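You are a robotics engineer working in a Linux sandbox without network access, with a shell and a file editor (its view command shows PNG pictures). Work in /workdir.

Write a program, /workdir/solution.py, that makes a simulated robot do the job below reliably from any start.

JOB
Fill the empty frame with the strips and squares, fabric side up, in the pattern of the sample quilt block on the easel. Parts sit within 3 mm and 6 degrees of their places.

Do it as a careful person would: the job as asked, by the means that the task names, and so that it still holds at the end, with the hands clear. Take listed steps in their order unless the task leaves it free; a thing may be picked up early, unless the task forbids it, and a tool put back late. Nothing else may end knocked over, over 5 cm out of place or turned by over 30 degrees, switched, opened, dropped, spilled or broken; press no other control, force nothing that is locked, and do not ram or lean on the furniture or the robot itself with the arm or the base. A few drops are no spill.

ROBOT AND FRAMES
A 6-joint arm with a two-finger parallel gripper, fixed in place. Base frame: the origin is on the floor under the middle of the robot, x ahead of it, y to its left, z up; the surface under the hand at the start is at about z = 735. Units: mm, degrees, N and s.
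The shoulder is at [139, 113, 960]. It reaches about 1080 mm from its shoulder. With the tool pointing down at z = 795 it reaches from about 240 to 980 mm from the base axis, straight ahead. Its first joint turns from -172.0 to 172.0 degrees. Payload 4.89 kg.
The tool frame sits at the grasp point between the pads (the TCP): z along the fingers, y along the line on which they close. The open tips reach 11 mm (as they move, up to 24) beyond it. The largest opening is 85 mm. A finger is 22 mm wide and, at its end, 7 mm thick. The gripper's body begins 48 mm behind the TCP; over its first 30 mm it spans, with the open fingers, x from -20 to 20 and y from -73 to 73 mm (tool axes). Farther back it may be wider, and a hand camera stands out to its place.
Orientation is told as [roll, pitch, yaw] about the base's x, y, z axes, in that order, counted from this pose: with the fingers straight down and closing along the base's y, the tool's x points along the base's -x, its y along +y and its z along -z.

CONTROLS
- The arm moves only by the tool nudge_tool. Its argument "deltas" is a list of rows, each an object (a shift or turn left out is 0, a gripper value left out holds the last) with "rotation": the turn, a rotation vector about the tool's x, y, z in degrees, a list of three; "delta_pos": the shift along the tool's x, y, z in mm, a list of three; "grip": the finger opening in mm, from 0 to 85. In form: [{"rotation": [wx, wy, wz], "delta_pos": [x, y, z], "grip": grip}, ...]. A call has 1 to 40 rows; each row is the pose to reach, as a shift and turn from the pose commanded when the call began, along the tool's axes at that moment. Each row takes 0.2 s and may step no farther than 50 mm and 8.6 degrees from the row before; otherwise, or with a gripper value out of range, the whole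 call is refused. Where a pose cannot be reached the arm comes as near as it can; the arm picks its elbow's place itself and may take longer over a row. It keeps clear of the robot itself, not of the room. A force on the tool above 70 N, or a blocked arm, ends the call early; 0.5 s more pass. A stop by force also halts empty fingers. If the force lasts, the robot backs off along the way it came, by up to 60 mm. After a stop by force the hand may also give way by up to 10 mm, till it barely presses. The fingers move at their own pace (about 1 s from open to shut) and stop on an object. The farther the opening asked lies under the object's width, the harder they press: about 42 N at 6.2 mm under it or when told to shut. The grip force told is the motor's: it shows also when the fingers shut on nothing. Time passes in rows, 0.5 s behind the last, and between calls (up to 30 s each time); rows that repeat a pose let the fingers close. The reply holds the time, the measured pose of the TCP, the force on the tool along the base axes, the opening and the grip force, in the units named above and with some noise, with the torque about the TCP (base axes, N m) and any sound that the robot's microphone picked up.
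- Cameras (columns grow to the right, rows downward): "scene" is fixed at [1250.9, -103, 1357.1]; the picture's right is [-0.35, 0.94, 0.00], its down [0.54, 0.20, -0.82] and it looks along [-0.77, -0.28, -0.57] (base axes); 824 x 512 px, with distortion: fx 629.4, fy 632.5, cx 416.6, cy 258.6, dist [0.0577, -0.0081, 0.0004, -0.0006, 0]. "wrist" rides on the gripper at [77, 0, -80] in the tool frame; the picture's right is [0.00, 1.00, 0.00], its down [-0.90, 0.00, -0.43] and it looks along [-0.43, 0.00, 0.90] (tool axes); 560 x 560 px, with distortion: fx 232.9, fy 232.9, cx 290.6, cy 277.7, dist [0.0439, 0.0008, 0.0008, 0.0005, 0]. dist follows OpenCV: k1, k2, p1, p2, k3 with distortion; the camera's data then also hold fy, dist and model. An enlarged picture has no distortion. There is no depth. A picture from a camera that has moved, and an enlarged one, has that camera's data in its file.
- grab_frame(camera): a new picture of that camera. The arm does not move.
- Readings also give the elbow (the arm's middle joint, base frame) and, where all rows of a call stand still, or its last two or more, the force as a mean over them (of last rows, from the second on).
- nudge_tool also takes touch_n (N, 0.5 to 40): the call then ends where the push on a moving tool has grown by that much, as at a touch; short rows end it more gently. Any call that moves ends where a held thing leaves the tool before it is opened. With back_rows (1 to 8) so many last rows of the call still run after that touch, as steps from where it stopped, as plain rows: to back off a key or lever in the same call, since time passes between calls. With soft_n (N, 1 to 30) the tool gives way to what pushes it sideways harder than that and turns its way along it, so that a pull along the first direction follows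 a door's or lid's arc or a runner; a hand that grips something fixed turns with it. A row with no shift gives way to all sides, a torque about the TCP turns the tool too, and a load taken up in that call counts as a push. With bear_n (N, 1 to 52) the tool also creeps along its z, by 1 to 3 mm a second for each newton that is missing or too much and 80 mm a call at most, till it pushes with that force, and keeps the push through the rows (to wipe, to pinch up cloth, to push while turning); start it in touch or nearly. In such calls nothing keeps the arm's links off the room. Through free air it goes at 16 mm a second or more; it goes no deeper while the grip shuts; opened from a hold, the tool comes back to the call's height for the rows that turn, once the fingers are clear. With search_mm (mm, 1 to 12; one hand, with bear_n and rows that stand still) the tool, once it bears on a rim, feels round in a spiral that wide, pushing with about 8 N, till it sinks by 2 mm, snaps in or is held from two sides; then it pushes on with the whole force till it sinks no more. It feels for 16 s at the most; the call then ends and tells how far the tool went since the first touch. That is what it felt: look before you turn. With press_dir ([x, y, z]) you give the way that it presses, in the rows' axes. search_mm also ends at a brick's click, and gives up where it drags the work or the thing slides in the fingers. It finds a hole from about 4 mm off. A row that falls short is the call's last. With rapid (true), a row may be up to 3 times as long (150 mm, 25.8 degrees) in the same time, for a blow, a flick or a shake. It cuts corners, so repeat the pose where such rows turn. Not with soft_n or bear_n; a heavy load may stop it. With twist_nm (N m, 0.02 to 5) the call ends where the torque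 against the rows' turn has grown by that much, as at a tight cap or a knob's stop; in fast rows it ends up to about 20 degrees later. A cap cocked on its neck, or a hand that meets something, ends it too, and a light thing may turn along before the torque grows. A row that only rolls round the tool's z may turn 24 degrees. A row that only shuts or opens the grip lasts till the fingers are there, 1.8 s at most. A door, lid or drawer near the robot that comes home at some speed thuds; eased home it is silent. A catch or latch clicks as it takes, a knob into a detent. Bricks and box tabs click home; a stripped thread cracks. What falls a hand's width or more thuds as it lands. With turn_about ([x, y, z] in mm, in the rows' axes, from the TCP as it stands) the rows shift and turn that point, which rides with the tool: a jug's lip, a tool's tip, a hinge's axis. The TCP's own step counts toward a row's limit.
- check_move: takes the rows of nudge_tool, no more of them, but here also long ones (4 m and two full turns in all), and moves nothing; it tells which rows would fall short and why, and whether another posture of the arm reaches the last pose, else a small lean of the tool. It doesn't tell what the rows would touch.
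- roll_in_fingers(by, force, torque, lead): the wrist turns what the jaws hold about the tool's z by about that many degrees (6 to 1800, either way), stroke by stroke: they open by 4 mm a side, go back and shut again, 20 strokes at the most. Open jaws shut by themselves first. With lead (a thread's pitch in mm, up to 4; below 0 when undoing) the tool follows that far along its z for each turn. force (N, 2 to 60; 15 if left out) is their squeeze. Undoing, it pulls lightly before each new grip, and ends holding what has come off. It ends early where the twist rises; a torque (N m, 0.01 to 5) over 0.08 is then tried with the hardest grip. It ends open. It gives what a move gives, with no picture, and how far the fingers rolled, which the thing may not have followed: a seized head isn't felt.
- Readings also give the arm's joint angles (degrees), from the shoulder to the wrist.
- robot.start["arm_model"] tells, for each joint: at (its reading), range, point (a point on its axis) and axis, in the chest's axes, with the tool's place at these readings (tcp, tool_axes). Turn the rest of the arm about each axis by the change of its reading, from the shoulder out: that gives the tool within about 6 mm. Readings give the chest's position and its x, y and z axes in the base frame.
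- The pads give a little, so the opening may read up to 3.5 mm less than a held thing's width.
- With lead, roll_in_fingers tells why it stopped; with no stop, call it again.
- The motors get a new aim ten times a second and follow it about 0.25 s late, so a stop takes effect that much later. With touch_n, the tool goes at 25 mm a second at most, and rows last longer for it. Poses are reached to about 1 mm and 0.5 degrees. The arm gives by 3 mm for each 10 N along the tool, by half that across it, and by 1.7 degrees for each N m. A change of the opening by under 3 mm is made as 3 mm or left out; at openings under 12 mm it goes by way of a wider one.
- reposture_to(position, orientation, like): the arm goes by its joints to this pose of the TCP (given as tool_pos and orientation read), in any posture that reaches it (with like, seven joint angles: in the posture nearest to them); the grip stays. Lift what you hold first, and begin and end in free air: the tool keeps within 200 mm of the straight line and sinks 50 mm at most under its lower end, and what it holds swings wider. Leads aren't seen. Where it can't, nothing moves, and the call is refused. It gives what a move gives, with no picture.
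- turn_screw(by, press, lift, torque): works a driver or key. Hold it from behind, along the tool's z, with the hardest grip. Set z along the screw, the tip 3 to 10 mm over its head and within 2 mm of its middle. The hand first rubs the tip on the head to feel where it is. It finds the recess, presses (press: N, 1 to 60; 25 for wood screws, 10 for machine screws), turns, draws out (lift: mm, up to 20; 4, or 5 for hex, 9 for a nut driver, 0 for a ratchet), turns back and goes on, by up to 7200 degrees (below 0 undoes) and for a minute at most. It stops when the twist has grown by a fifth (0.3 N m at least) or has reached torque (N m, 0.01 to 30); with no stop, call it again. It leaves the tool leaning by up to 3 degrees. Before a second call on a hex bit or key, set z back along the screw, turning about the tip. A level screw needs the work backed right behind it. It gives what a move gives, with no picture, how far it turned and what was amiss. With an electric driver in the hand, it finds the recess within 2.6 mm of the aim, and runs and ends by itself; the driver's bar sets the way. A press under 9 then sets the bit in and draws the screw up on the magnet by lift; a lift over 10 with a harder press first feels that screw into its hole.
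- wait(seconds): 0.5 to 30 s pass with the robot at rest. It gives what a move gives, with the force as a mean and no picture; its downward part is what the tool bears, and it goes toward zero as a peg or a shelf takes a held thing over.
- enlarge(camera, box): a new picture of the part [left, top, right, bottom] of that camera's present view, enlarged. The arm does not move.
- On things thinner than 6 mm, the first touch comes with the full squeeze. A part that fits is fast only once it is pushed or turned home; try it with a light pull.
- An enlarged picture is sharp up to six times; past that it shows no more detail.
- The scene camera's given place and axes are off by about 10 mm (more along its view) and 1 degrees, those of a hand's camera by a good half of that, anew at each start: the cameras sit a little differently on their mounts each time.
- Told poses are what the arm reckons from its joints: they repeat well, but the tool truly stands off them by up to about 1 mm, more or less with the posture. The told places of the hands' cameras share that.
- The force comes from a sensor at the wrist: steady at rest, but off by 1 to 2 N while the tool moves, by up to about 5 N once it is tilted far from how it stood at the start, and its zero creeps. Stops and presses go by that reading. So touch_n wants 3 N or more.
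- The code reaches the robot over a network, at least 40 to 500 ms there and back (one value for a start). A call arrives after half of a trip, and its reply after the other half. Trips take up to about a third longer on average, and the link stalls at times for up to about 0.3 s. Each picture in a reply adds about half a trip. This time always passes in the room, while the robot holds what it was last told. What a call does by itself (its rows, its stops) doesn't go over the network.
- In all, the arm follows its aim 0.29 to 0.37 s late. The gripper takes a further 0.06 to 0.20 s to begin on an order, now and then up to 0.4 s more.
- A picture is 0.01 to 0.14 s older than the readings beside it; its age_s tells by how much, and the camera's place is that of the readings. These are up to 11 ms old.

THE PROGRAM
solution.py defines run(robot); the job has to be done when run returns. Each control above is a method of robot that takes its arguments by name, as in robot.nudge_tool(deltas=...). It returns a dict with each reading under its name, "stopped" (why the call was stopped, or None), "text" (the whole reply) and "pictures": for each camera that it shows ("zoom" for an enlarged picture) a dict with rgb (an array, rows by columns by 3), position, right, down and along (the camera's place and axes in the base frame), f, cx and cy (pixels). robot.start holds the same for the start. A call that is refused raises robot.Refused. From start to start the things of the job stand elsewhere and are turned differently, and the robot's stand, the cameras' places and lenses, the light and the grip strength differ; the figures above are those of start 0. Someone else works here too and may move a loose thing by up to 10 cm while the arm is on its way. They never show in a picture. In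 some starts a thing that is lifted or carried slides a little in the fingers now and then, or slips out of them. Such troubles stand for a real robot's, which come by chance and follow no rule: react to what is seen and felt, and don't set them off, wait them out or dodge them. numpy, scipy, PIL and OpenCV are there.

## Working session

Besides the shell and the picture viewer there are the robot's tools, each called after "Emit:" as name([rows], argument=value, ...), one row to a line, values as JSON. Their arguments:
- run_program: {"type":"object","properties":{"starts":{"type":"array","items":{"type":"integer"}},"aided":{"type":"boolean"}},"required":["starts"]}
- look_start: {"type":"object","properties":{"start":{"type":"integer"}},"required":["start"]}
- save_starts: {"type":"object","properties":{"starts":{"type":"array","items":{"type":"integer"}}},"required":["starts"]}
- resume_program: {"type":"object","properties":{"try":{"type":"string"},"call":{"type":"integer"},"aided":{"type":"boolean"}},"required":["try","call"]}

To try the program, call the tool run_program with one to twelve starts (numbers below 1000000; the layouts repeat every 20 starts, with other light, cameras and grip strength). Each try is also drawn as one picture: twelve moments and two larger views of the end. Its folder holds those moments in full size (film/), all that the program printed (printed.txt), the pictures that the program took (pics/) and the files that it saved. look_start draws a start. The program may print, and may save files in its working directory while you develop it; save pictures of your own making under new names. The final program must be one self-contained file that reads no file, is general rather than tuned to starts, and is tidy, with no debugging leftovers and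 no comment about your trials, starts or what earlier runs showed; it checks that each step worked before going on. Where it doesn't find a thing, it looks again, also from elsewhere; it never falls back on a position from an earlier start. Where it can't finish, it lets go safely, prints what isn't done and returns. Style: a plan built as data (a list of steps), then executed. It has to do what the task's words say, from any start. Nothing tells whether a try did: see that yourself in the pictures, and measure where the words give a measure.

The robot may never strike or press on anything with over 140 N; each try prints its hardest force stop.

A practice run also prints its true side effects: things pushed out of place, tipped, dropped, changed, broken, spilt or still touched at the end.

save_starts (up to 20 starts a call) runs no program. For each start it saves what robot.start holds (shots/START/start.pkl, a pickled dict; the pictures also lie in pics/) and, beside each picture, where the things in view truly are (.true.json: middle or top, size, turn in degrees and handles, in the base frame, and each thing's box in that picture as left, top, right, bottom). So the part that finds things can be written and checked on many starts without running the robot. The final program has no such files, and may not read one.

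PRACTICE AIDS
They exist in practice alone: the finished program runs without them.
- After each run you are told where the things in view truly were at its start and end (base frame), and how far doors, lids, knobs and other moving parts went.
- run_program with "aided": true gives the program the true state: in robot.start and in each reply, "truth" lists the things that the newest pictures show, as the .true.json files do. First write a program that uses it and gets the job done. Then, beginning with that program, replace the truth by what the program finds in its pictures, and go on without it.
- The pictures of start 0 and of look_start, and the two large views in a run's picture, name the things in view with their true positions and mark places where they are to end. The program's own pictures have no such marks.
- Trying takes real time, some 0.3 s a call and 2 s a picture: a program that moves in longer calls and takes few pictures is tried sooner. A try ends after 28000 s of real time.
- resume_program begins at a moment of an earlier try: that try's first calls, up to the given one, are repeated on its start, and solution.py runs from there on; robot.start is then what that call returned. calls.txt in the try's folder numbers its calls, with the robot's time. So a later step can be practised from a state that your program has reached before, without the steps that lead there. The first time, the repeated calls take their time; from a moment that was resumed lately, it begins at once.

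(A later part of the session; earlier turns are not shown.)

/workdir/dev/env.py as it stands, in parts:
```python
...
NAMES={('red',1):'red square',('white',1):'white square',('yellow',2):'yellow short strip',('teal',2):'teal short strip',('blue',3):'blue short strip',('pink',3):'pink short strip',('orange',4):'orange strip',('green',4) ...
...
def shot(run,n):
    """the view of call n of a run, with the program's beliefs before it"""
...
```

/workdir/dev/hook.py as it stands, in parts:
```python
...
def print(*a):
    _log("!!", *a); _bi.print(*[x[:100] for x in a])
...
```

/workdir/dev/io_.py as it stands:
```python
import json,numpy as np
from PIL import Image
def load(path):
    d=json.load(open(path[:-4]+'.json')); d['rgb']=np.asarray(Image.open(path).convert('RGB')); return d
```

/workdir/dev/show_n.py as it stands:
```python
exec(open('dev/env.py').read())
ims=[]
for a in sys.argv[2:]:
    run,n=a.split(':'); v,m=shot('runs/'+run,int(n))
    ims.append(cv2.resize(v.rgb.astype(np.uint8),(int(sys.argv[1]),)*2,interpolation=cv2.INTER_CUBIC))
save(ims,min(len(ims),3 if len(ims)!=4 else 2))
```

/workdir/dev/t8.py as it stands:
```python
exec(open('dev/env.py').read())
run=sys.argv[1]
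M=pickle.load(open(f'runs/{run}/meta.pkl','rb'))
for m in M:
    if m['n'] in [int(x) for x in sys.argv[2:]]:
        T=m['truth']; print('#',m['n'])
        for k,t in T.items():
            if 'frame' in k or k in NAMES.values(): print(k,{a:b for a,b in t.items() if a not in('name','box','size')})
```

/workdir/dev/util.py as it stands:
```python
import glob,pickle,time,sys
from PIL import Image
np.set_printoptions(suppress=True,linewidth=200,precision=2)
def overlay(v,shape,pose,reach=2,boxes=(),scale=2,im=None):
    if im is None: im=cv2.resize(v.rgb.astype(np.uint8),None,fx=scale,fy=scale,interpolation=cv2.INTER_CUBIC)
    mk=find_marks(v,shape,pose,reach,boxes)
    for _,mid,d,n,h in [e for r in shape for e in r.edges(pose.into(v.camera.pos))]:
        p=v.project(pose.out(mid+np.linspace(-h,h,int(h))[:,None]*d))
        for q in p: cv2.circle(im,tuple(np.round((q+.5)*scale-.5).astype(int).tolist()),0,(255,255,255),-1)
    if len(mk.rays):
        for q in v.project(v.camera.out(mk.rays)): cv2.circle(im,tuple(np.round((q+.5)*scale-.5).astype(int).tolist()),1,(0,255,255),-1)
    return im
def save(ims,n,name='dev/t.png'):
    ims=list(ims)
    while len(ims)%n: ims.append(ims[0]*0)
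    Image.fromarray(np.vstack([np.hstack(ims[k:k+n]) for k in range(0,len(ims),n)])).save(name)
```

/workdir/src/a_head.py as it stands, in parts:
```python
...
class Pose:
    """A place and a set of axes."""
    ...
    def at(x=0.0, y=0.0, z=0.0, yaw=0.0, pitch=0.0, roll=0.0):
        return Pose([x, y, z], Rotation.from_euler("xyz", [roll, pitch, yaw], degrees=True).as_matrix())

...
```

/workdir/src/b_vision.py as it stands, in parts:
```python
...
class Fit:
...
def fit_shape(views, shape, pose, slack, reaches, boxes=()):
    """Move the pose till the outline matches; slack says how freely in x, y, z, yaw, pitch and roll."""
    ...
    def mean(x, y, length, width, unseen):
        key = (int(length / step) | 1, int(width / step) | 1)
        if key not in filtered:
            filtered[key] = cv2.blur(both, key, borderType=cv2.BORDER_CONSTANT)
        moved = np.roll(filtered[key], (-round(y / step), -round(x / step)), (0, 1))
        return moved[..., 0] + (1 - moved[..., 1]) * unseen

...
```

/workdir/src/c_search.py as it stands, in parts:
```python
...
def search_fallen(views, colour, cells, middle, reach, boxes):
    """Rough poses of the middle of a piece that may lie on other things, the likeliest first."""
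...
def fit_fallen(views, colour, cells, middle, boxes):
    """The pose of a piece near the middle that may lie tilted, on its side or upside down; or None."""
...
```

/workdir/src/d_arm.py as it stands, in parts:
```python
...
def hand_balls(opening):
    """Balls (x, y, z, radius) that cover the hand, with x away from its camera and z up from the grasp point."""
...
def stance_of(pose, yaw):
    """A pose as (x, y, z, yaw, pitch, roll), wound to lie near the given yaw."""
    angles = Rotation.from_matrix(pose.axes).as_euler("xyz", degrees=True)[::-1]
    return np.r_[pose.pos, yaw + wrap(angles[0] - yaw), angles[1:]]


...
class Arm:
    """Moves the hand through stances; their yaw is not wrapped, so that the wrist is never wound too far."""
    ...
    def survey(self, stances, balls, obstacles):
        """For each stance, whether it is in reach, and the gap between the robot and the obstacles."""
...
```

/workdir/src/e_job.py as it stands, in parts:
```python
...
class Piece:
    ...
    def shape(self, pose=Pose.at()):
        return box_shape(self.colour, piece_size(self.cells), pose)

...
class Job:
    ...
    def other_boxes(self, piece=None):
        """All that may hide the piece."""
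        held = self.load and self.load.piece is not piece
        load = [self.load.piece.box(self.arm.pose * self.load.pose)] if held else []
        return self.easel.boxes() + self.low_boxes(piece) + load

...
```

```bash
cd /workdir && f() { grep -v "fit#" runs/$1/log.txt | grep -A$3 "$2" | cut -c1-150; echo ======; }; f 018_start52 "DROP 94" 400 | grep -v "^   #.*op 8[45]" | head -95; python3 - <<'P'
exec(open('/workdir/dev/env.py').read())
for run in ('018_start52','018_start48','018_start49'):
  M=pickle.load(open(f'runs/{run}/meta.pkl','rb'))
  for name in NAMES.values():
    last=None
    for m in M:
        t=m['truth'].get(name)
        if t and t['tilt']>3 and m['opening']>30:
            s=(t['centre'][2],t['tilt'])
            if s!=last: print(run,name,m['n'],t['centre'],t['yaw'],t['tilt'])
            last=s
P
```

```text
!! lay the yellow strip of 2 cells: DROP 94 mm short
> recover
   #317 t623 n3  [707.9, -21.3, 806.6] [-0.2, 0.2, -28.5] F [-0.66, 0.32, -0.39] M [-0.07, -0.1, 0.0] op 23.9 0.0  
   #318 t624 n4  [707.3, -21.0, 838.5] [-0.2, 0.2, -28.5] F [-0.7, 0.4, -1.0] M [-0.06, -0.1, -0.01] op 23.9 0.1  
> lay the yellow strip of 2 cells
> look_round
   #325 t642 n22  [747.6, -33.1, 818.3] [11.9, 24.0, -19.7] F [-2.3, 0.6, -2.3] M [0.03, -0.17, -0.06] op 36.4 0.0  
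  print 0.222
> take the yellow strip of 2 cells
   #327 t645 n6  [741.7, -25.8, 822.7] [0.2, 0.2, -19.1] F [-0.9, 0.5, -0.8] M [-0.07, -0.13, -0.01] op 30.4 0.2  
   #328 t646 n4  [741.6, -25.8, 781.3] [0.2, 0.3, -19.1] F [-0.9, 0.0, -0.4] M [0.0, -0.13, 0.02] op 30.4 0.1  
   #329 t648 n8 T [741.7, -25.8, 776.4] [0.2, 0.3, -19.1] F [-0.5, 0.3, -0.1] M [-0.04, -0.1, 0.01] op 30.4 0.1 stopped in row 5: the force on the too
!! lay the yellow strip of 2 cells: the fingers met something at the yellow strip of 2 cells
> recover
   #330 t650 n3  [741.7, -25.7, 776.4] [0.2, 0.3, -19.1] F [-0.66, 0.28, -0.47] M [-0.05, -0.09, 0.02] op 37.7 0.0  
   #331 t651 n6  [741.7, -25.9, 835.9] [0.2, 0.3, -19.1] F [-1.4, 0.2, -1.6] M [-0.04, -0.21, 0.0] op 37.7 0.0  
> lay the yellow strip of 2 cells
> look_round
   #338 t670 n22  [748.3, -32.7, 819.2] [12.1, 24.3, -17.3] F [-1.8, -0.1, -2.4] M [0.1, -0.11, -0.07] op 36.4 0.0  
  print 0.192
> take the yellow strip of 2 cells
   #340 t672 n6  [742.1, -26.1, 823.3] [0.0, 0.2, -19.7] F [-1.2, 0.4, -0.6] M [-0.06, -0.16, 0.01] op 30.4 0.1  
   #341 t674 n4  [742.0, -26.2, 781.6] [0.0, 0.2, -19.7] F [-1.3, 0.0, -0.5] M [0.0, -0.18, 0.01] op 30.4 0.1  
   #342 t675 n8 T [742.0, -25.9, 776.6] [0.0, 0.3, -19.7] F [-0.7, 0.2, -0.2] M [-0.04, -0.15, 0.0] op 30.4 0.2 stopped in row 6: the force on the too
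!! lay the yellow strip of 2 cells: the fingers met something at the yellow strip of 2 cells
> recover
   #343 t677 n3  [742.0, -25.9, 776.6] [0.0, 0.3, -19.7] F [-0.87, 0.22, -0.46] M [-0.03, -0.17, 0.01] op 37.2 0.1  
   #344 t678 n6  [741.8, -25.8, 835.9] [0.0, 0.3, -19.7] F [-1.1, 0.2, -1.2] M [-0.04, -0.17, -0.01] op 37.2 0.1  
> lay the yellow strip of 2 cells
> look_round
   #351 t697 n22  [748.4, -33.1, 819.1] [11.6, 24.2, -18.5] F [-2.0, 0.0, -2.3] M [0.09, -0.14, -0.06] op 36.0 0.0  
  print 0.216
> take the yellow strip of 2 cells
   #353 t699 n6  [750.0, -28.5, 780.3] [0.0, 12.4, -19.1] F [-1.8, 0.3, -1.5] M [-0.03, -0.22, 0.0] op 36.0 0.0  
   #354 t702 n9 T [747.7, -28.5, 768.4] [0.0, 12.4, -19.1] F [-1.0, 0.4, -2.5] M [-0.1, -0.29, -0.02] op 36.0 0.1 stopped in row 9: the force on the t
!! lay the yellow strip of 2 cells: the fingers met something at the yellow strip of 2 cells
> recover
   #355 t703 n3  [747.8, -28.5, 769.6] [0.0, 12.4, -19.1] F [-1.8, 0.52, -1.59] M [-0.07, -0.22, 0.01] op 42.8 0.2  
   #356 t705 n7  [747.9, -28.3, 835.5] [0.0, 12.4, -19.1] F [-1.9, 0.5, -2.0] M [-0.06, -0.2, -0.01] op 42.8 0.1  
> lay the yellow strip of 2 cells
> look_round
   #363 t724 n22  [749.7, -33.8, 819.3] [12.0, 24.3, -17.5] F [-2.2, 0.4, -2.3] M [0.03, -0.16, -0.06] op 36.0 0.0  
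  print 0.255
> take the yellow strip of 2 cells
   #365 t726 n6  [742.9, -26.5, 823.8] [0.3, 0.1, -19.9] F [-0.9, 0.2, -0.7] M [-0.04, -0.15, -0.01] op 30.0 0.1  
   #366 t728 n4  [743.0, -26.6, 782.3] [0.3, 0.2, -19.9] F [-0.8, 0.4, -0.4] M [-0.05, -0.12, 0.0] op 30.0 0.2  
   #367 t730 n8 T [743.0, -26.5, 768.6] [0.3, 0.2, -20.0] F [-1.2, 0.4, -0.3] M [-0.07, -0.17, 0.01] op 30.0 0.1  
   #368 t732 n3  [743.0, -26.6, 768.7] [0.3, 0.2, -19.9] F [-1.23, 0.19, -0.29] M [-0.08, -0.18, 0.02] op 27.6 39.1  
!! lay the yellow strip of 2 cells: the yellow strip of 2 cells was not gripped
> recover
   #369 t734 n3  [743.0, -26.6, 768.7] [0.3, 0.2, -19.9] F [-1.09, 0.28, -0.45] M [-0.05, -0.16, 0.01] op 34.9 0.0  
   #370 t736 n7  [743.1, -26.7, 836.6] [0.3, 0.2, -19.9] F [-1.3, 0.6, -0.7] M [-0.09, -0.2, 0.0] op 34.9 0.0  
> lay the yellow strip of 2 cells
> look_round
   #377 t754 n19  [746.8, -27.3, 823.1] [0.1, 12.3, -21.7] F [-1.7, 0.8, -1.3] M [-0.11, -0.21, 0.01] op 36.4 0.0  
> study the yellow strip of 2 cells
< study False [array([461.78,  28.8 , 733.7 ,   4.97,   0.  ,   0.  ])] cpu 9.7
> look_round
> study the yellow strip of 2 cells
< study True [array([742.04, -14.56, 738.25,  87.73,  -0.04,   5.43])] cpu 9.7
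> take the yellow strip of 2 cells
   #401 t815 n6  [750.8, -26.5, 825.2] [17.5, -0.2, 88.0] F [-2.4, -0.2, -0.7] M [0.01, -0.32, -0.01] op 36.4 0.1  
   #402 t817 n4  [755.8, -27.9, 788.7] [17.7, -0.4, 88.1] F [-1.7, -0.4, 11.3] M [0.05, -0.01, 0.06] op 37.2 2.4  
   #403 t818 n8 T [755.8, -28.0, 788.8] [18.0, -0.5, 88.1] F [-2.3, 0.2, 0.6] M [-0.12, -0.24, 0.06] op 36.8 0.0 stopped in row 4: the force on the to
!! lay the yellow strip of 2 cells: the fingers met something at the yellow strip of 2 cells
> recover
   #404 t820 n3  [756.5, -27.3, 788.7] [17.5, -0.3, 88.1] F [-1.28, -0.56, 0.53] M [0.01, -0.3, 0.01] op 43.5 0.0  
   #405 t821 n5  [756.0, -27.0, 835.3] [17.4, -0.3, 88.1] F [-2.4, 0.3, -1.4] M [-0.04, -0.28, -0.01] op 43.5 0.0  
> lay the yellow strip of 2 cells
> look_round
   #412 t838 n19  [746.2, -31.2, 819.1] [11.8, 17.6, -19.3] F [-1.8, -0.1, -1.5] M [0.08, -0.19, -0.06] op 35.6 0.1  
  print 0.190
> take the yellow strip of 2 cells
   #414 t840 n6  [742.5, -24.9, 823.0] [0.0, -0.5, -24.0] F [-1.2, -0.1, -0.2] M [-0.01, -0.18, 0.01] op 35.6 0.1  
   #415 t841 n4  [742.5, -24.7, 781.4] [0.0, -0.4, -24.0] F [-1.6, 0.0, 0.0] M [-0.02, -0.24, 0.01] op 35.6 0.2  
   #416 t844 n8 T [742.7, -24.6, 767.2] [0.0, -0.4, -24.0] F [-1.0, -0.1, 0.1] M [0.0, -0.17, 0.02] op 35.6 0.0  
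   #417 t846 n3  [742.8, -24.9, 767.4] [0.0, -0.4, -24.0] F [-0.97, -0.34, 0.34] M [-0.01, -0.18, 0.02] op 23.9 32.3  
   #418 t847 n5  [742.6, -24.9, 807.1] [0.0, -0.4, -24.0] F [-1.4, -0.2, -0.5] M [0.02, -0.21, 0.0] op 23.9 33.2  
< take in hand [ -12.67   -0.    -33.61 -180.     -0.4    -0.  ] w 24.0 cpu 0.0
> insert the yellow strip of 2 cells
> aim_at_slot the yellow strip of 2 cells
   #419 t849 n7  [623.2, -15.0, 806.3] [-0.1, -0.7, -45.7] F [-0.9, 0.2, -0.3] M [-0.03, -0.14, 0.0] op 23.9 33.1  
!! lay the yellow strip of 2 cells: the yellow strip of 2 cells has slipped
> recover
   #421 t851 n2  [623.3, -15.1, 816.1] [-0.1, -0.7, -45.7] F [-1.0, -0.3, -0.6] M [0.02, -0.14, -0.02] op 23.9 33.0  
> set_aside
   #422 t854 n8  [517.1, -88.4, 816.1] [-0.1, -0.8, -0.2] F [-1.1, 0.2, -0.4] M [-0.04, -0.16, 0.01] op 23.9 32.4  
   #423 t855 n4  [516.7, -89.3, 786.2] [-0.1, -0.8, -0.3] F [-1.1, 0.1, -0.3] M [-0.04, -0.15, 0.02] op 23.9 32.6  
   #424 t859 n17 T [517.0, -89.4, 764.5] [-0.1, -0.8, -0.3] F [-2.1, 0.0, 3.1] M [0.05, -0.2, 0.01] op 23.9 32.3  
   #425 t861 n3  [517.2, -89.5, 763.6] [-0.1, -0.8, -0.3] F [-1.44, -0.27, 0.42] M [0.04, -0.18, 0.0] op 30.8 0.1  
   #426 t863 n6  [517.1, -89.3, 788.4] [-0.1, -0.8, -0.3] F [-1.2, -0.1, -0.3] M [0.0, -0.18, -0.01] op 30.8 0.0  
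   #427 t864 n4  [516.1, -89.0, 821.9] [-0.1, -0.8, -0.3] F [-1.1, 0.1, -0.2] M [-0.02, -0.17, 0.0] op 30.8 0.1  
   #428 t866 n3  [516.1, -89.1, 821.9] [-0.1, -0.8, -0.3] F [-1.05, 0.05, -0.26] M [-0.01, -0.19, 0.0] op 37.9 0.0  
   #429 t867 n3  [515.9, -89.0, 836.1] [-0.1, -0.8, -0.3] F [-1.0, -0.3, -0.5] M [0.03, -0.17, -0.01] op 37.9 0.1  
> lay the yellow strip of 2 cells
018_start52 red square 468 [515.0, 54.0, 747.0] 44.0 90
018_start52 white square 535 [643.0, 120.0, 752.0] 92.0 44
018_start52 yellow short strip 320 [731.0, -23.0, 759.0] -16.0 43
018_start52 yellow short strip 333 [731.0, -23.0, 759.0] -16.0 42
018_start52 yellow short strip 372 [732.0, -23.0, 759.0] -20.0 41
018_start52 yellow short strip 407 [732.0, -22.0, 759.0] -19.0 42
018_start52 purple long strip 112 [672.0, -90.0, 764.0] 136.0 20
018_start52 purple long strip 114 [670.0, -96.0, 763.0] 134.0 19
018_start52 purple long strip 135 [652.0, 50.0, 759.0] 135.0 4
018_start52 yellow long strip 65 [653.0, -52.0, 766.0] 47.0 11
018_start48 yellow short strip 341 [475.0, -461.0, 744.0] 112.0 180
018_start48 yellow short strip 534 [514.0, -435.0, 758.0] 20.0 115
018_start48 yellow short strip 563 [504.0, -416.0, 744.0] 32.0 180
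018_start48 yellow short strip 650 [513.0, -434.0, 758.0] 20.0 115
018_start48 yellow long strip 66 [361.0, -503.0, 765.0] 16.0 10
018_start49 yellow short strip 312 [429.0, -349.0, 744.0] 20.0 180
018_start49 yellow short strip 366 [384.0, -347.0, 758.0] 80.0 112
018_start49 yellow short strip 393 [371.0, -344.0, 744.0] 80.0 180
018_start49 yellow short strip 420 [384.0, -347.0, 758.0] 79.0 112
018_start49 yellow short strip 447 [384.0, -348.0, 757.0] 80.0 112
018_start49 yellow short strip 476 [370.0, -345.0, 744.0] 80.0 180
018_start49 yellow short strip 530 [383.0, -347.0, 758.0] 80.0 112
018_start49 yellow short strip 557 [372.0, -347.0, 744.0] 89.0 180
018_start49 yellow short strip 611 [383.0, -347.0, 758.0] 80.0 113
018_start49 yellow short strip 640 [383.0, -347.0, 758.0] 80.0 112
018_start49 yellow short strip 667 [373.0, -345.0, 744.0] 74.0 180
018_start49 yellow short strip 694 [383.0, -347.0, 758.0] 80.0 112
018_start49 yellow short strip 721 [383.0, -347.0, 758.0] 80.0 111
018_start49 yellow short strip 748 [383.0, -347.0, 758.0] 80.0 112
018_start49 yellow short strip 775 [383.0, -346.0, 758.0] 80.0 111
018_start49 yellow short strip 804 [383.0, -347.0, 758.0] 80.0 112
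018_start49 yellow short strip 831 [369.0, -344.0, 744.0] 79.0 180
018_start49 yellow short strip 885 [383.0, -346.0, 758.0] 80.0 112
018_start49 yellow short strip 912 [363.0, -344.0, 744.0] 101.0 180
018_start49 yellow short strip 939 [433.0, -349.0, 758.0] 60.0 113
018_start49 yellow short strip 968 [370.0, -343.0, 744.0] 62.0 180
018_start49 yellow short strip 995 [383.0, -346.0, 758.0] 80.0 114
018_start49 yellow short strip 1022 [369.0, -345.0, 744.0] 80.0 180
018_start49 yellow short strip 1186 [383.0, -346.0, 758.0] 80.0 112
018_start49 yellow short strip 1213 [371.0, -341.0, 744.0] 83.0 180
018_start49 yellow short strip 1267 [382.0, -346.0, 759.0] 80.0 111
018_start49 yellow short strip 1296 [369.0, -346.0, 744.0] 94.0 180
018_start49 yellow short strip 1323 [383.0, -346.0, 758.0] 80.0 113
018_start49 yellow short strip 1350 [373.0, -341.0, 744.0] 71.0 180
018_start49 yellow short strip 1377 [383.0, -346.0, 759.0] 80.0 112
018_start49 yellow short strip 1404 [383.0, -346.0, 759.0] 80.0 113
018_start49 yellow short strip 1431 [367.0, -340.0, 744.0] 78.0 180
018_start49 yellow long strip 65 [352.0, -528.0, 766.0] -10.0 10
```

```bash
cd /workdir && python3 dev/show_n.py 600 018_start52:326 018_start52:378 018_start52:413 && python3 dev/t8.py 018_start52 326 | grep "yellow short\|frame"; grep -A14 "DROP 80\|DROP 95" <(grep -v "^   #\|fit#" runs/018_start52/log.txt) | cut -c1-150; grep "fit#326\|fit#339\|fit#352\|fit#378\|fit#413" runs/018_start52/log.txt
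```

```text
empty frame {'centre': [622.0, -1.0, 744.0], 'yaw': -135.0, 'tilt': 0, 'foot_top_z': [735.0, 754.0]}
yellow short strip {'centre': [731.0, -23.0, 759.0], 'yaw': -16.0, 'tilt': 43, 'foot_top_z': [734.0, 784.0]}
!! lay the red square: DROP 80 mm short
> recover
> lay the red square
> look_round
> study the red square
< study True [array([520.25,  48.45, 745.98,  44.12,   1.2 , -90.06])] cpu 6.8
> take the red square
< take in hand [  0.35  -9.   -28.33  -0.    -0.1  -90.  ] w 18.000000000000007 cpu 0.0
> set_aside
> look_round
  print 0.225
> take the red square
< take in hand [ -0.73  -0.   -33.89 180.    -0.4    0.  ] w 24.0 cpu 0.0
> insert the red square
> aim_at_slot the red square
--
!! lay the white square: DROP 95 mm short
> recover
> lay the white square
> look_round
> study the white square
< study True [array([636.86, 116.15, 744.84, -15.78,  30.53, -31.82])] cpu 7.6
> take the white square
< take in hand [  0.22   0.   -32.83 -90.     0.     0.28] w 24.0 cpu 0.0
> insert the white square
> aim_at_slot the white square
< aim_at_slot in hand [ -0.52   0.   -33.01 -90.01   0.     0.28] gaps [-1.   -1.   -1.   -1.   -1.   -0.46 -0.35 -1.   -0.59 -0.49] cpu 0.3
> press the white square
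< press proud 0.40 cpu 0.0
> check_block
> recover
  fit#326 yellow d [-1.35  0.63  0.    0.57  0.    0.  ] [ 0 17  4  4] [ 0 17  8 12] 0.68 
  fit#339 yellow d [-1.31  0.    0.   -2.12  0.    0.  ] [ 0 17  4  5] [ 0 17  8 12] 0.7 
  fit#352 yellow d [-1.24  0.49  0.   -0.95  0.    0.  ] [ 0 17  4  4] [ 0 17  8 12] 0.68 
  fit#378 yellow d [-2.51  3.12  0.    5.67  0.    0.  ] [ 0 17  3  1] [ 0 19  8 12] 0.54 LOST
  fit#413 yellow d [-1.4  -1.09  0.   -4.89  0.    0.  ] [ 0 12  4  5] [ 0 12  8 13] 0.64 
```

View /workdir/dev/t.png

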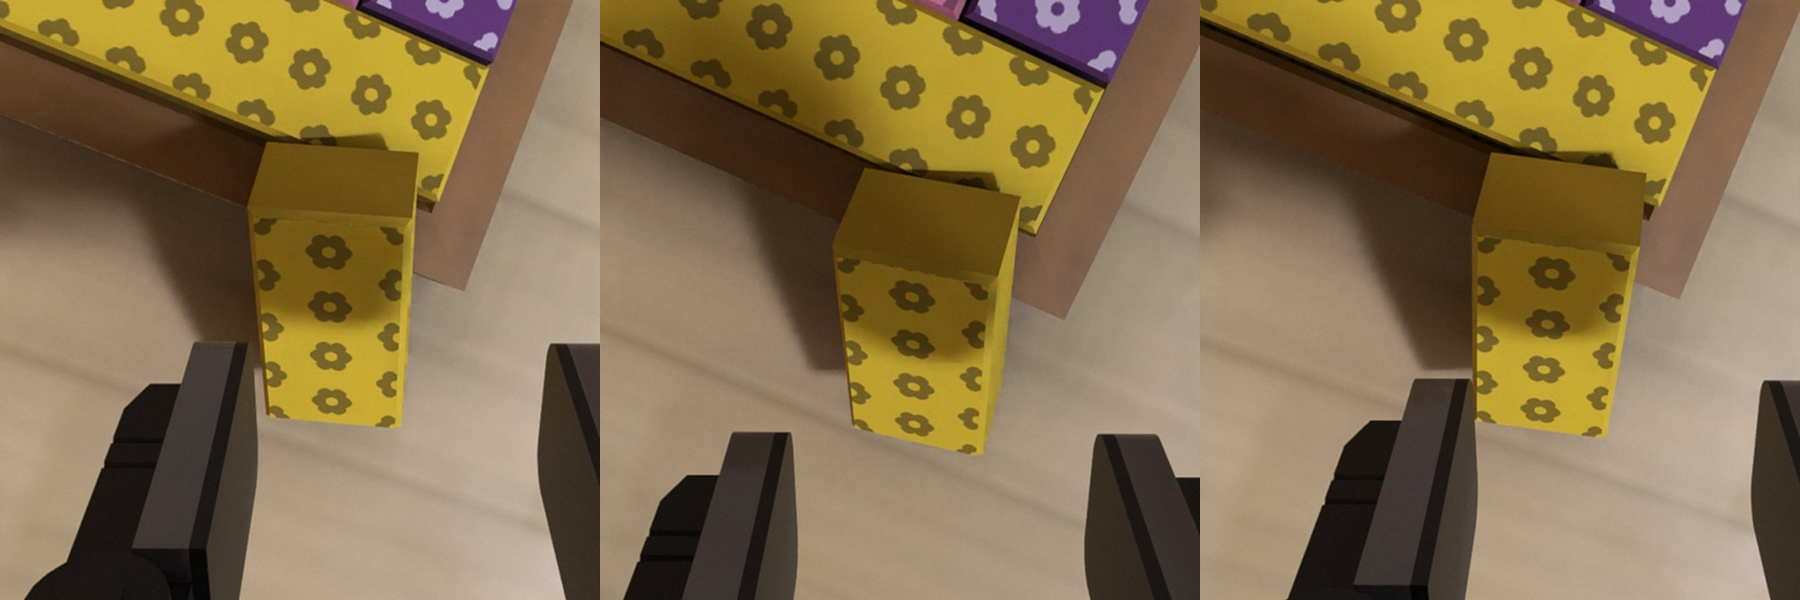

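```bash
cd /workdir && python3 - <<'P'
exec(open('/workdir/dev/env.py').read())
import re
sh=[]
for f in glob.glob('runs/01[4-7]_*/log.txt'):
    for m in re.finditer(r'  fit#(\d+) (\w+) d .*\] ([\d.]+) *\n  print',open(f).read()): sh.append((float(m[3]),m[2],f[5:16],m[1]))
print(len(sh),sorted(sh)[:14])
class R: start=pickle.load(open('shots/8/start.pkl','rb'))
a=Arm(R); print(a.base)
for S in (808,812,816,820,824,830):
    a.STRETCH=S
    print(S,a.survey(np.array([[520,-456.3,769,19.5,0,65],[520,-456.3,889,19.5,0,65],[526.7,-475.7,779.5,19.5,0,65],[526.7,-475.7,790.4,19.5,0,65],[525.7,-475.0,812.4,20.2,0,65],[526.7,-475.7,824,19.5,0,65]]),hand_balls(24),[])[0])
P
grep -B1 -m2 "fell short" runs/018_start48/log.txt | cut -c1-100; grep -n "^53[0-9]\|^559" runs/018_start48/calls.txt | cut -c1-300 | head -4; head -3 runs/018_start48/calls.txt; grep -n "DROP 5 mm" -A45 runs/018_start50/log.txt | grep "#\|take" | cut -c1-110 | tail -22
```

```text
258 [(0.72, 'white', '015_start56', '325'), (0.73, 'yellow', '015_start55', '56'), (0.78, 'white', '015_start20', '313'), (0.81, 'white', '017_start59', '295'), (0.84, 'yellow', '015_start56', '275'), (0.85, 'yellow', '016_start48', '55'), (0.89, 'green', '015_start55', '106'), (0.89, 'yellow', '015_start25', '68'), (0.89, 'yellow', '016_start51', '57'), (0.91, 'white', '014_start21', '330'), (0.91, 'white', '015_start20', '301'), (0.91, 'white', '016_start42', '311'), (0.91, 'white', '016_start48', '289'), (0.91, 'white', '017_start52', '287')]
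[ 60.1   0.2 959.9]
808 [ True  True False False False False]
812 [ True  True False False False False]
816 [ True  True False False False False]
820 [ True  True  True  True  True  True]
824 [ True  True  True  True  True  True]
830 [ True  True  True  True  True  True]
   #530 t1354 n5  [526.8, -475.7, 790.4] [64.8, 0.0, 19.5] F [-1.2, -0.3, 0.9] M [-0.11, -0.12, -0.2
!! lay the yellow strip of 2 cells: the arm fell short of its aim
--
   #559 t1426 n5  [525.7, -475.0, 812.4] [64.7, -0.2, 20.2] F [-1.6, 0.7, 0.5] M [-0.14, -0.11, -0.1
!! lay the yellow strip of 2 cells: the arm fell short of its aim
530:530 1353.9 s nudge_tool
531:531 1355.8 s nudge_tool
532:532 1358.0 s nudge_tool
533:533 1362.1 s nudge_tool
1 2.1 s nudge_tool
2 2.5 s grab_frame
3 7.3 s nudge_tool
104-   #81 t180 n5  [355.2, -703.8, 824.3] [0.7, -0.1, -13.6] F [-0.4, 0.0, 0.0] M [-0.03, -0.08, 0.0] op 35.7
105-   #82 t182 n4  [355.2, -704.2, 783.2] [0.7, -0.1, -13.6] F [-0.2, 0.1, 0.4] M [0.0, -0.04, 0.02] op 35.7 
106-   #83 t185 n9 T [355.3, -704.1, 768.6] [0.7, -0.1, -13.6] F [-0.6, 0.5, -0.2] M [-0.07, -0.09, 0.02] op 3
107-   #84 t186 n3  [355.3, -704.1, 768.6] [0.7, -0.1, -13.6] F [-0.45, 0.37, 0.11] M [-0.08, -0.12, 0.01] op 
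108-   #85 t188 n5  [355.2, -704.0, 809.4] [0.7, -0.1, -13.6] F [0.0, 0.3, -0.9] M [-0.02, 0.0, 0.01] op 24.1 
109-< take in hand [ -0.76  -0.   -15.89 180.    -0.07 180.  ] w 23.999999999999996 cpu 0.0
111-   #86 t193 n18  [325.9, -714.6, 822.1] [-65.0, 0.0, -79.6] F [1.1, 0.9, 1.1] M [-0.08, -0.05, 0.06] op 24
112-   #87 t195 n4  [325.9, -714.7, 791.6] [-65.0, 0.0, -79.6] F [0.8, 1.4, 1.7] M [-0.11, -0.15, 0.12] op 24.
113-   #88 t199 n17 T [325.7, -714.8, 768.7] [-65.0, 0.0, -79.6] F [1.3, 1.5, 1.6] M [-0.13, -0.11, 0.13] op 2
114-   #89 t201 n3  [325.8, -714.9, 768.8] [-65.0, -0.1, -80.0] F [1.25, 1.27, 1.85] M [-0.14, -0.11, 0.15] op
115-   #90 t203 n6  [348.4, -710.3, 778.9] [-65.0, -0.1, -79.9] F [0.7, 1.0, 1.6] M [-0.11, -0.09, 0.08] op 31
116-   #91 t205 n5  [348.2, -710.4, 824.2] [-65.0, -0.1, -79.9] F [0.9, 1.5, 1.3] M [-0.12, -0.04, 0.14] op 31
118-   #92 t211 n25  [311.5, -715.8, 1050.2] [0.0, -0.2, 39.4] F [0.2, -0.2, -0.6] M [0.03, 0.02, 0.0] op 84.7
119-   #94 t215 n16  [311.8, -716.4, 1050.2] [-0.1, -0.3, -80.9] F [0.1, 0.1, -0.4] M [0.0, 0.01, 0.0] op 84.7
120-   #96 t219 n16  [311.9, -716.4, 1050.0] [0.2, 0.2, 159.2] F [0.0, 0.1, -0.4] M [0.01, 0.0, 0.0] op 84.7 0
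121-   #98 t226 n16  [289.5, -720.9, 824.1] [0.2, -0.1, -85.9] F [0.1, 0.1, 0.2] M [0.0, 0.01, 0.01] op 36.4 0
122-  fit#99 yellow d [-0.25 -0.48  0.   -0.27  0.    0.  ] [ 8 40  8 39] [ 8 40  8 40] 0.99 
125-   #100 t235 n21  [313.9, -762.1, 845.3] [0.0, -0.1, 121.9] F [-0.3, 0.3, -0.8] M [-0.02, -0.04, 0.0] op 8
126-   #102 t239 n13  [329.4, -693.8, 845.0] [0.3, -0.1, -148.4] F [-0.2, -0.5, -0.1] M [0.08, -0.05, -0.02] o
127-   #104 t242 n13  [260.8, -677.5, 844.7] [-0.1, -0.1, -58.3] F [0.2, -0.1, -0.3] M [0.03, 0.03, 0.01] op 8
128-   #106 t246 n13  [244.5, -746.5, 844.9] [0.0, 0.0, 31.9] F [0.4, 0.5, -0.4] M [-0.05, 0.03, 0.03] op 85.3
129-  fit#107 None d [-0.03  0.22  0.    0.01  0.   -0.  ] [13 34  0  0] [13 34  0  0] 1.0 
```

```bash
cd /workdir && cat > dev/t12.py <<'P'
"""offline check of fit_fallen on every study of the given runs"""
exec(open('dev/env.py').read())
import re
def cases(runs):
    for run in runs:
        L=open(run+'/log.txt').read()
        ns=[m['n'] for m in pickle.load(open(run+'/meta.pkl','rb'))]
        for m in re.finditer(r'> study the (\w+) (?:strip of (\d)|square).*\n((?:(?:   #|  fit|  print).*\n)*)',L):
            moves=[int(x) for x in re.findall(r'   #(\d+)',m[3])]
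            pics=[n+1 for n in moves if n+1 in ns]
            if pics: yield run,m[1],int(m[2] or 1),pics
seen=set()
for run,colour,cells,pics in cases(sorted(sum((glob.glob(f'runs/{a}*') for a in sys.argv[1:]),[]))):
    vs=[shot(run,n) for n in pics]; m=vs[-1][1]; t=m['truth'].get(NAMES[colour,cells])
    key=(run,colour,cells,round(t['tilt']/10),round(t['centre'][2]/3))
    hands=np.array([x[1]['hand'].pos for x in vs]).mean(0)
    if key in seen or np.linalg.norm(hands[:2]-t['centre'][:2])>90: continue
    seen.add(key)
    j=Job.__new__(Job); j.frame,j.easel,j.pieces,j.load=m['frame'],m['easel'],m['pieces'],None
    piece=[p for p in j.pieces if (p.colour,p.cells)==(colour,cells)][0]
    t0=time.time()
    pose=fit_fallen([v for v,_ in vs],colour,cells,np.r_[np.array(t['centre'][:2])+(5,-5),m['table']],j.other_boxes(piece))
    if pose is None: print(run[5:],pics[0],colour,cells,'NONE',t['centre'],t['yaw'],t['tilt']); continue
    err=(pose*Pose.at(z=9)).pos-t['centre']
    print(run[5:],pics[0],colour,cells,'err',err.round(1),'tilt',round(pose.tilt),t['tilt'],'z',t['centre'][2],f'{time.time()-t0:.0f}s','BAD' if np.abs(err).max()>2.5 or abs(pose.tilt-t['tilt'])>7 else '')
P
python3 dev/t12.py 014 015 017 018
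```

```text
014_start21 48 pink 6 err [-0.3 -0.1 -0.6] tilt 5 5 z 760.0 3s 
015_start23 119 purple 5 err [-0.3  0.6 -0.5] tilt 91 90 z 747.0 3s 
015_start25 133 green 4 err [-0.3 -0.2 -0.1] tilt 9 9 z 770.0 3s 
018_start48 74 yellow 5 err [-0.9 -0.5  0.1] tilt 11 10 z 765.0 3s 
018_start48 122 purple 5 err [-1.5 -0.4 -0.3] tilt 1 0 z 773.0 3s 
018_start48 322 yellow 2 err [ 33.7  27.7 -40.2] tilt 180 0 z 784.0 2s BAD
018_start48 349 yellow 2 err [-1.3 -1.1 -0.2] tilt 179 180 z 744.0 2s 
018_start48 542 yellow 2 err [ -0.4  22.3 -14.5] tilt 179 115 z 758.0 2s BAD
018_start49 73 yellow 5 err [-0.9  0.3 -1.3] tilt 10 10 z 766.0 3s 
018_start49 320 yellow 2 err [-1.5 -0.  -1.2] tilt 179 180 z 744.0 2s 
018_start49 374 yellow 2 err [-21.7   8.2 -14.9] tilt 176 112 z 758.0 2s BAD
018_start49 455 yellow 2 err [-20.8   5.3 -13.8] tilt 177 112 z 757.0 2s BAD
018_start50 74 yellow 5 err [-11.3 -48.5 -40.3] tilt 179 0 z 784.0 3s BAD
018_start50 101 yellow 5 err [ 0.3 -0.2 -0. ] tilt 180 180 z 744.0 3s 
018_start50 292 yellow 5 err [-12.3  -3.  -12.3] tilt 180 115 z 756.0 3s BAD
018_start50 456 yellow 5 err [-11.4  -0.7 -15.2] tilt 179 115 z 759.0 3s BAD
018_start52 71 yellow 5 err [-1.4  0.2 -1.2] tilt 11 11 z 766.0 3s 
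018_start52 141 purple 5 err [-0.6  0.1 -1.3] tilt 4 4 z 759.0 3s 
018_start52 380 yellow 2 NONE [732.0, -23.0, 759.0] -20.0 41
018_start52 476 red 1 err [-1.   0.9 -1. ] tilt 90 90 z 747.0 3s 
018_start52 543 white 1 err [-1.1 -0.3 -0.6] tilt 43 44 z 752.0 3s 
```

```bash
cd /workdir && cat > dev/t13.py <<'P'
exec(open('dev/t12.py').read().split('seen=set()')[0])
for run,colour,cells,pics in cases(['runs/018_start52']):
    if (colour,cells)!=('yellow',2): continue
    vs=[shot(run,n) for n in pics]; m=vs[-1][1]; V=[v for v,_ in vs]
    print(pics,np.array([x[1]['hand'].pos for x in vs]).mean(0))
    j=Job.__new__(Job); j.frame,j.easel,j.pieces,j.load=m['frame'],m['easel'],m['pieces'],None
    piece=[p for p in j.pieces if (p.colour,p.cells)==(colour,cells)][0]; boxes=j.other_boxes(piece)
    for g in search_fallen(V,colour,cells,np.r_[735,-25,m['table']],74,boxes)[:6]: print('  guess',stance_of(g,0))
    true=Pose.at(732,-23,759,-20,41,0)*Pose.at(z=-9)
    f=fit_shape(V,piece.shape(),true,(8,8,8,15,15,15),(9,6,3,1.5),boxes); print(' true',stance_of(f.pose*Pose.at(z=9),0),f.hits,f.sought,f.share,f.fixed)
    ims=[cv2.resize(overlay(v,piece.shape(),f.pose,1.5,boxes),(450,450),interpolation=cv2.INTER_AREA) for v in V]
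    globals().setdefault('I',[]).extend(ims+[ims[0]*0]*(4-len(ims)))
save(I,4)
P
python3 dev/t13.py
```

```text
[380, 382, 384, 386] [729.4  -21.73 844.42]
  guess [733.21 -25.2  752.7   40.     0.     0.  ]
  guess [724.   -20.99 762.7   50.     0.     0.  ]
  guess [736.65 -24.28 742.7   80.     0.     0.  ]
  guess [712.55 -16.98 772.7  170.     0.     0.  ]
  guess [671.5 -44.  772.7  90.    0.    0. ]
  guess [689.  -26.5 772.7  90.    0.    0. ]
 true [730.96 -21.98 757.48 -20.7   38.04  14.19] [31 62  2 63] [32 72  5 77] 0.8494623655913979 True
[394, 396, 398, 400] [661.38 -68.05 844.68]
  guess [744.39 -19.08 742.7   40.     0.     0.  ]
  guess [736.48 -21.68 752.7   50.     0.     0.  ]
  guess [722.09 -19.39 762.7   50.     0.     0.  ]
  guess [708.32 -20.24 772.7  140.     0.     0.  ]
  guess [671.5 -44.  772.7  90.    0.    0. ]
 true [730.79 -22.32 757.52 -20.25  38.19  18.06] [ 8 22  1 68] [ 8 22 11 68] 0.908256880733945 True
```

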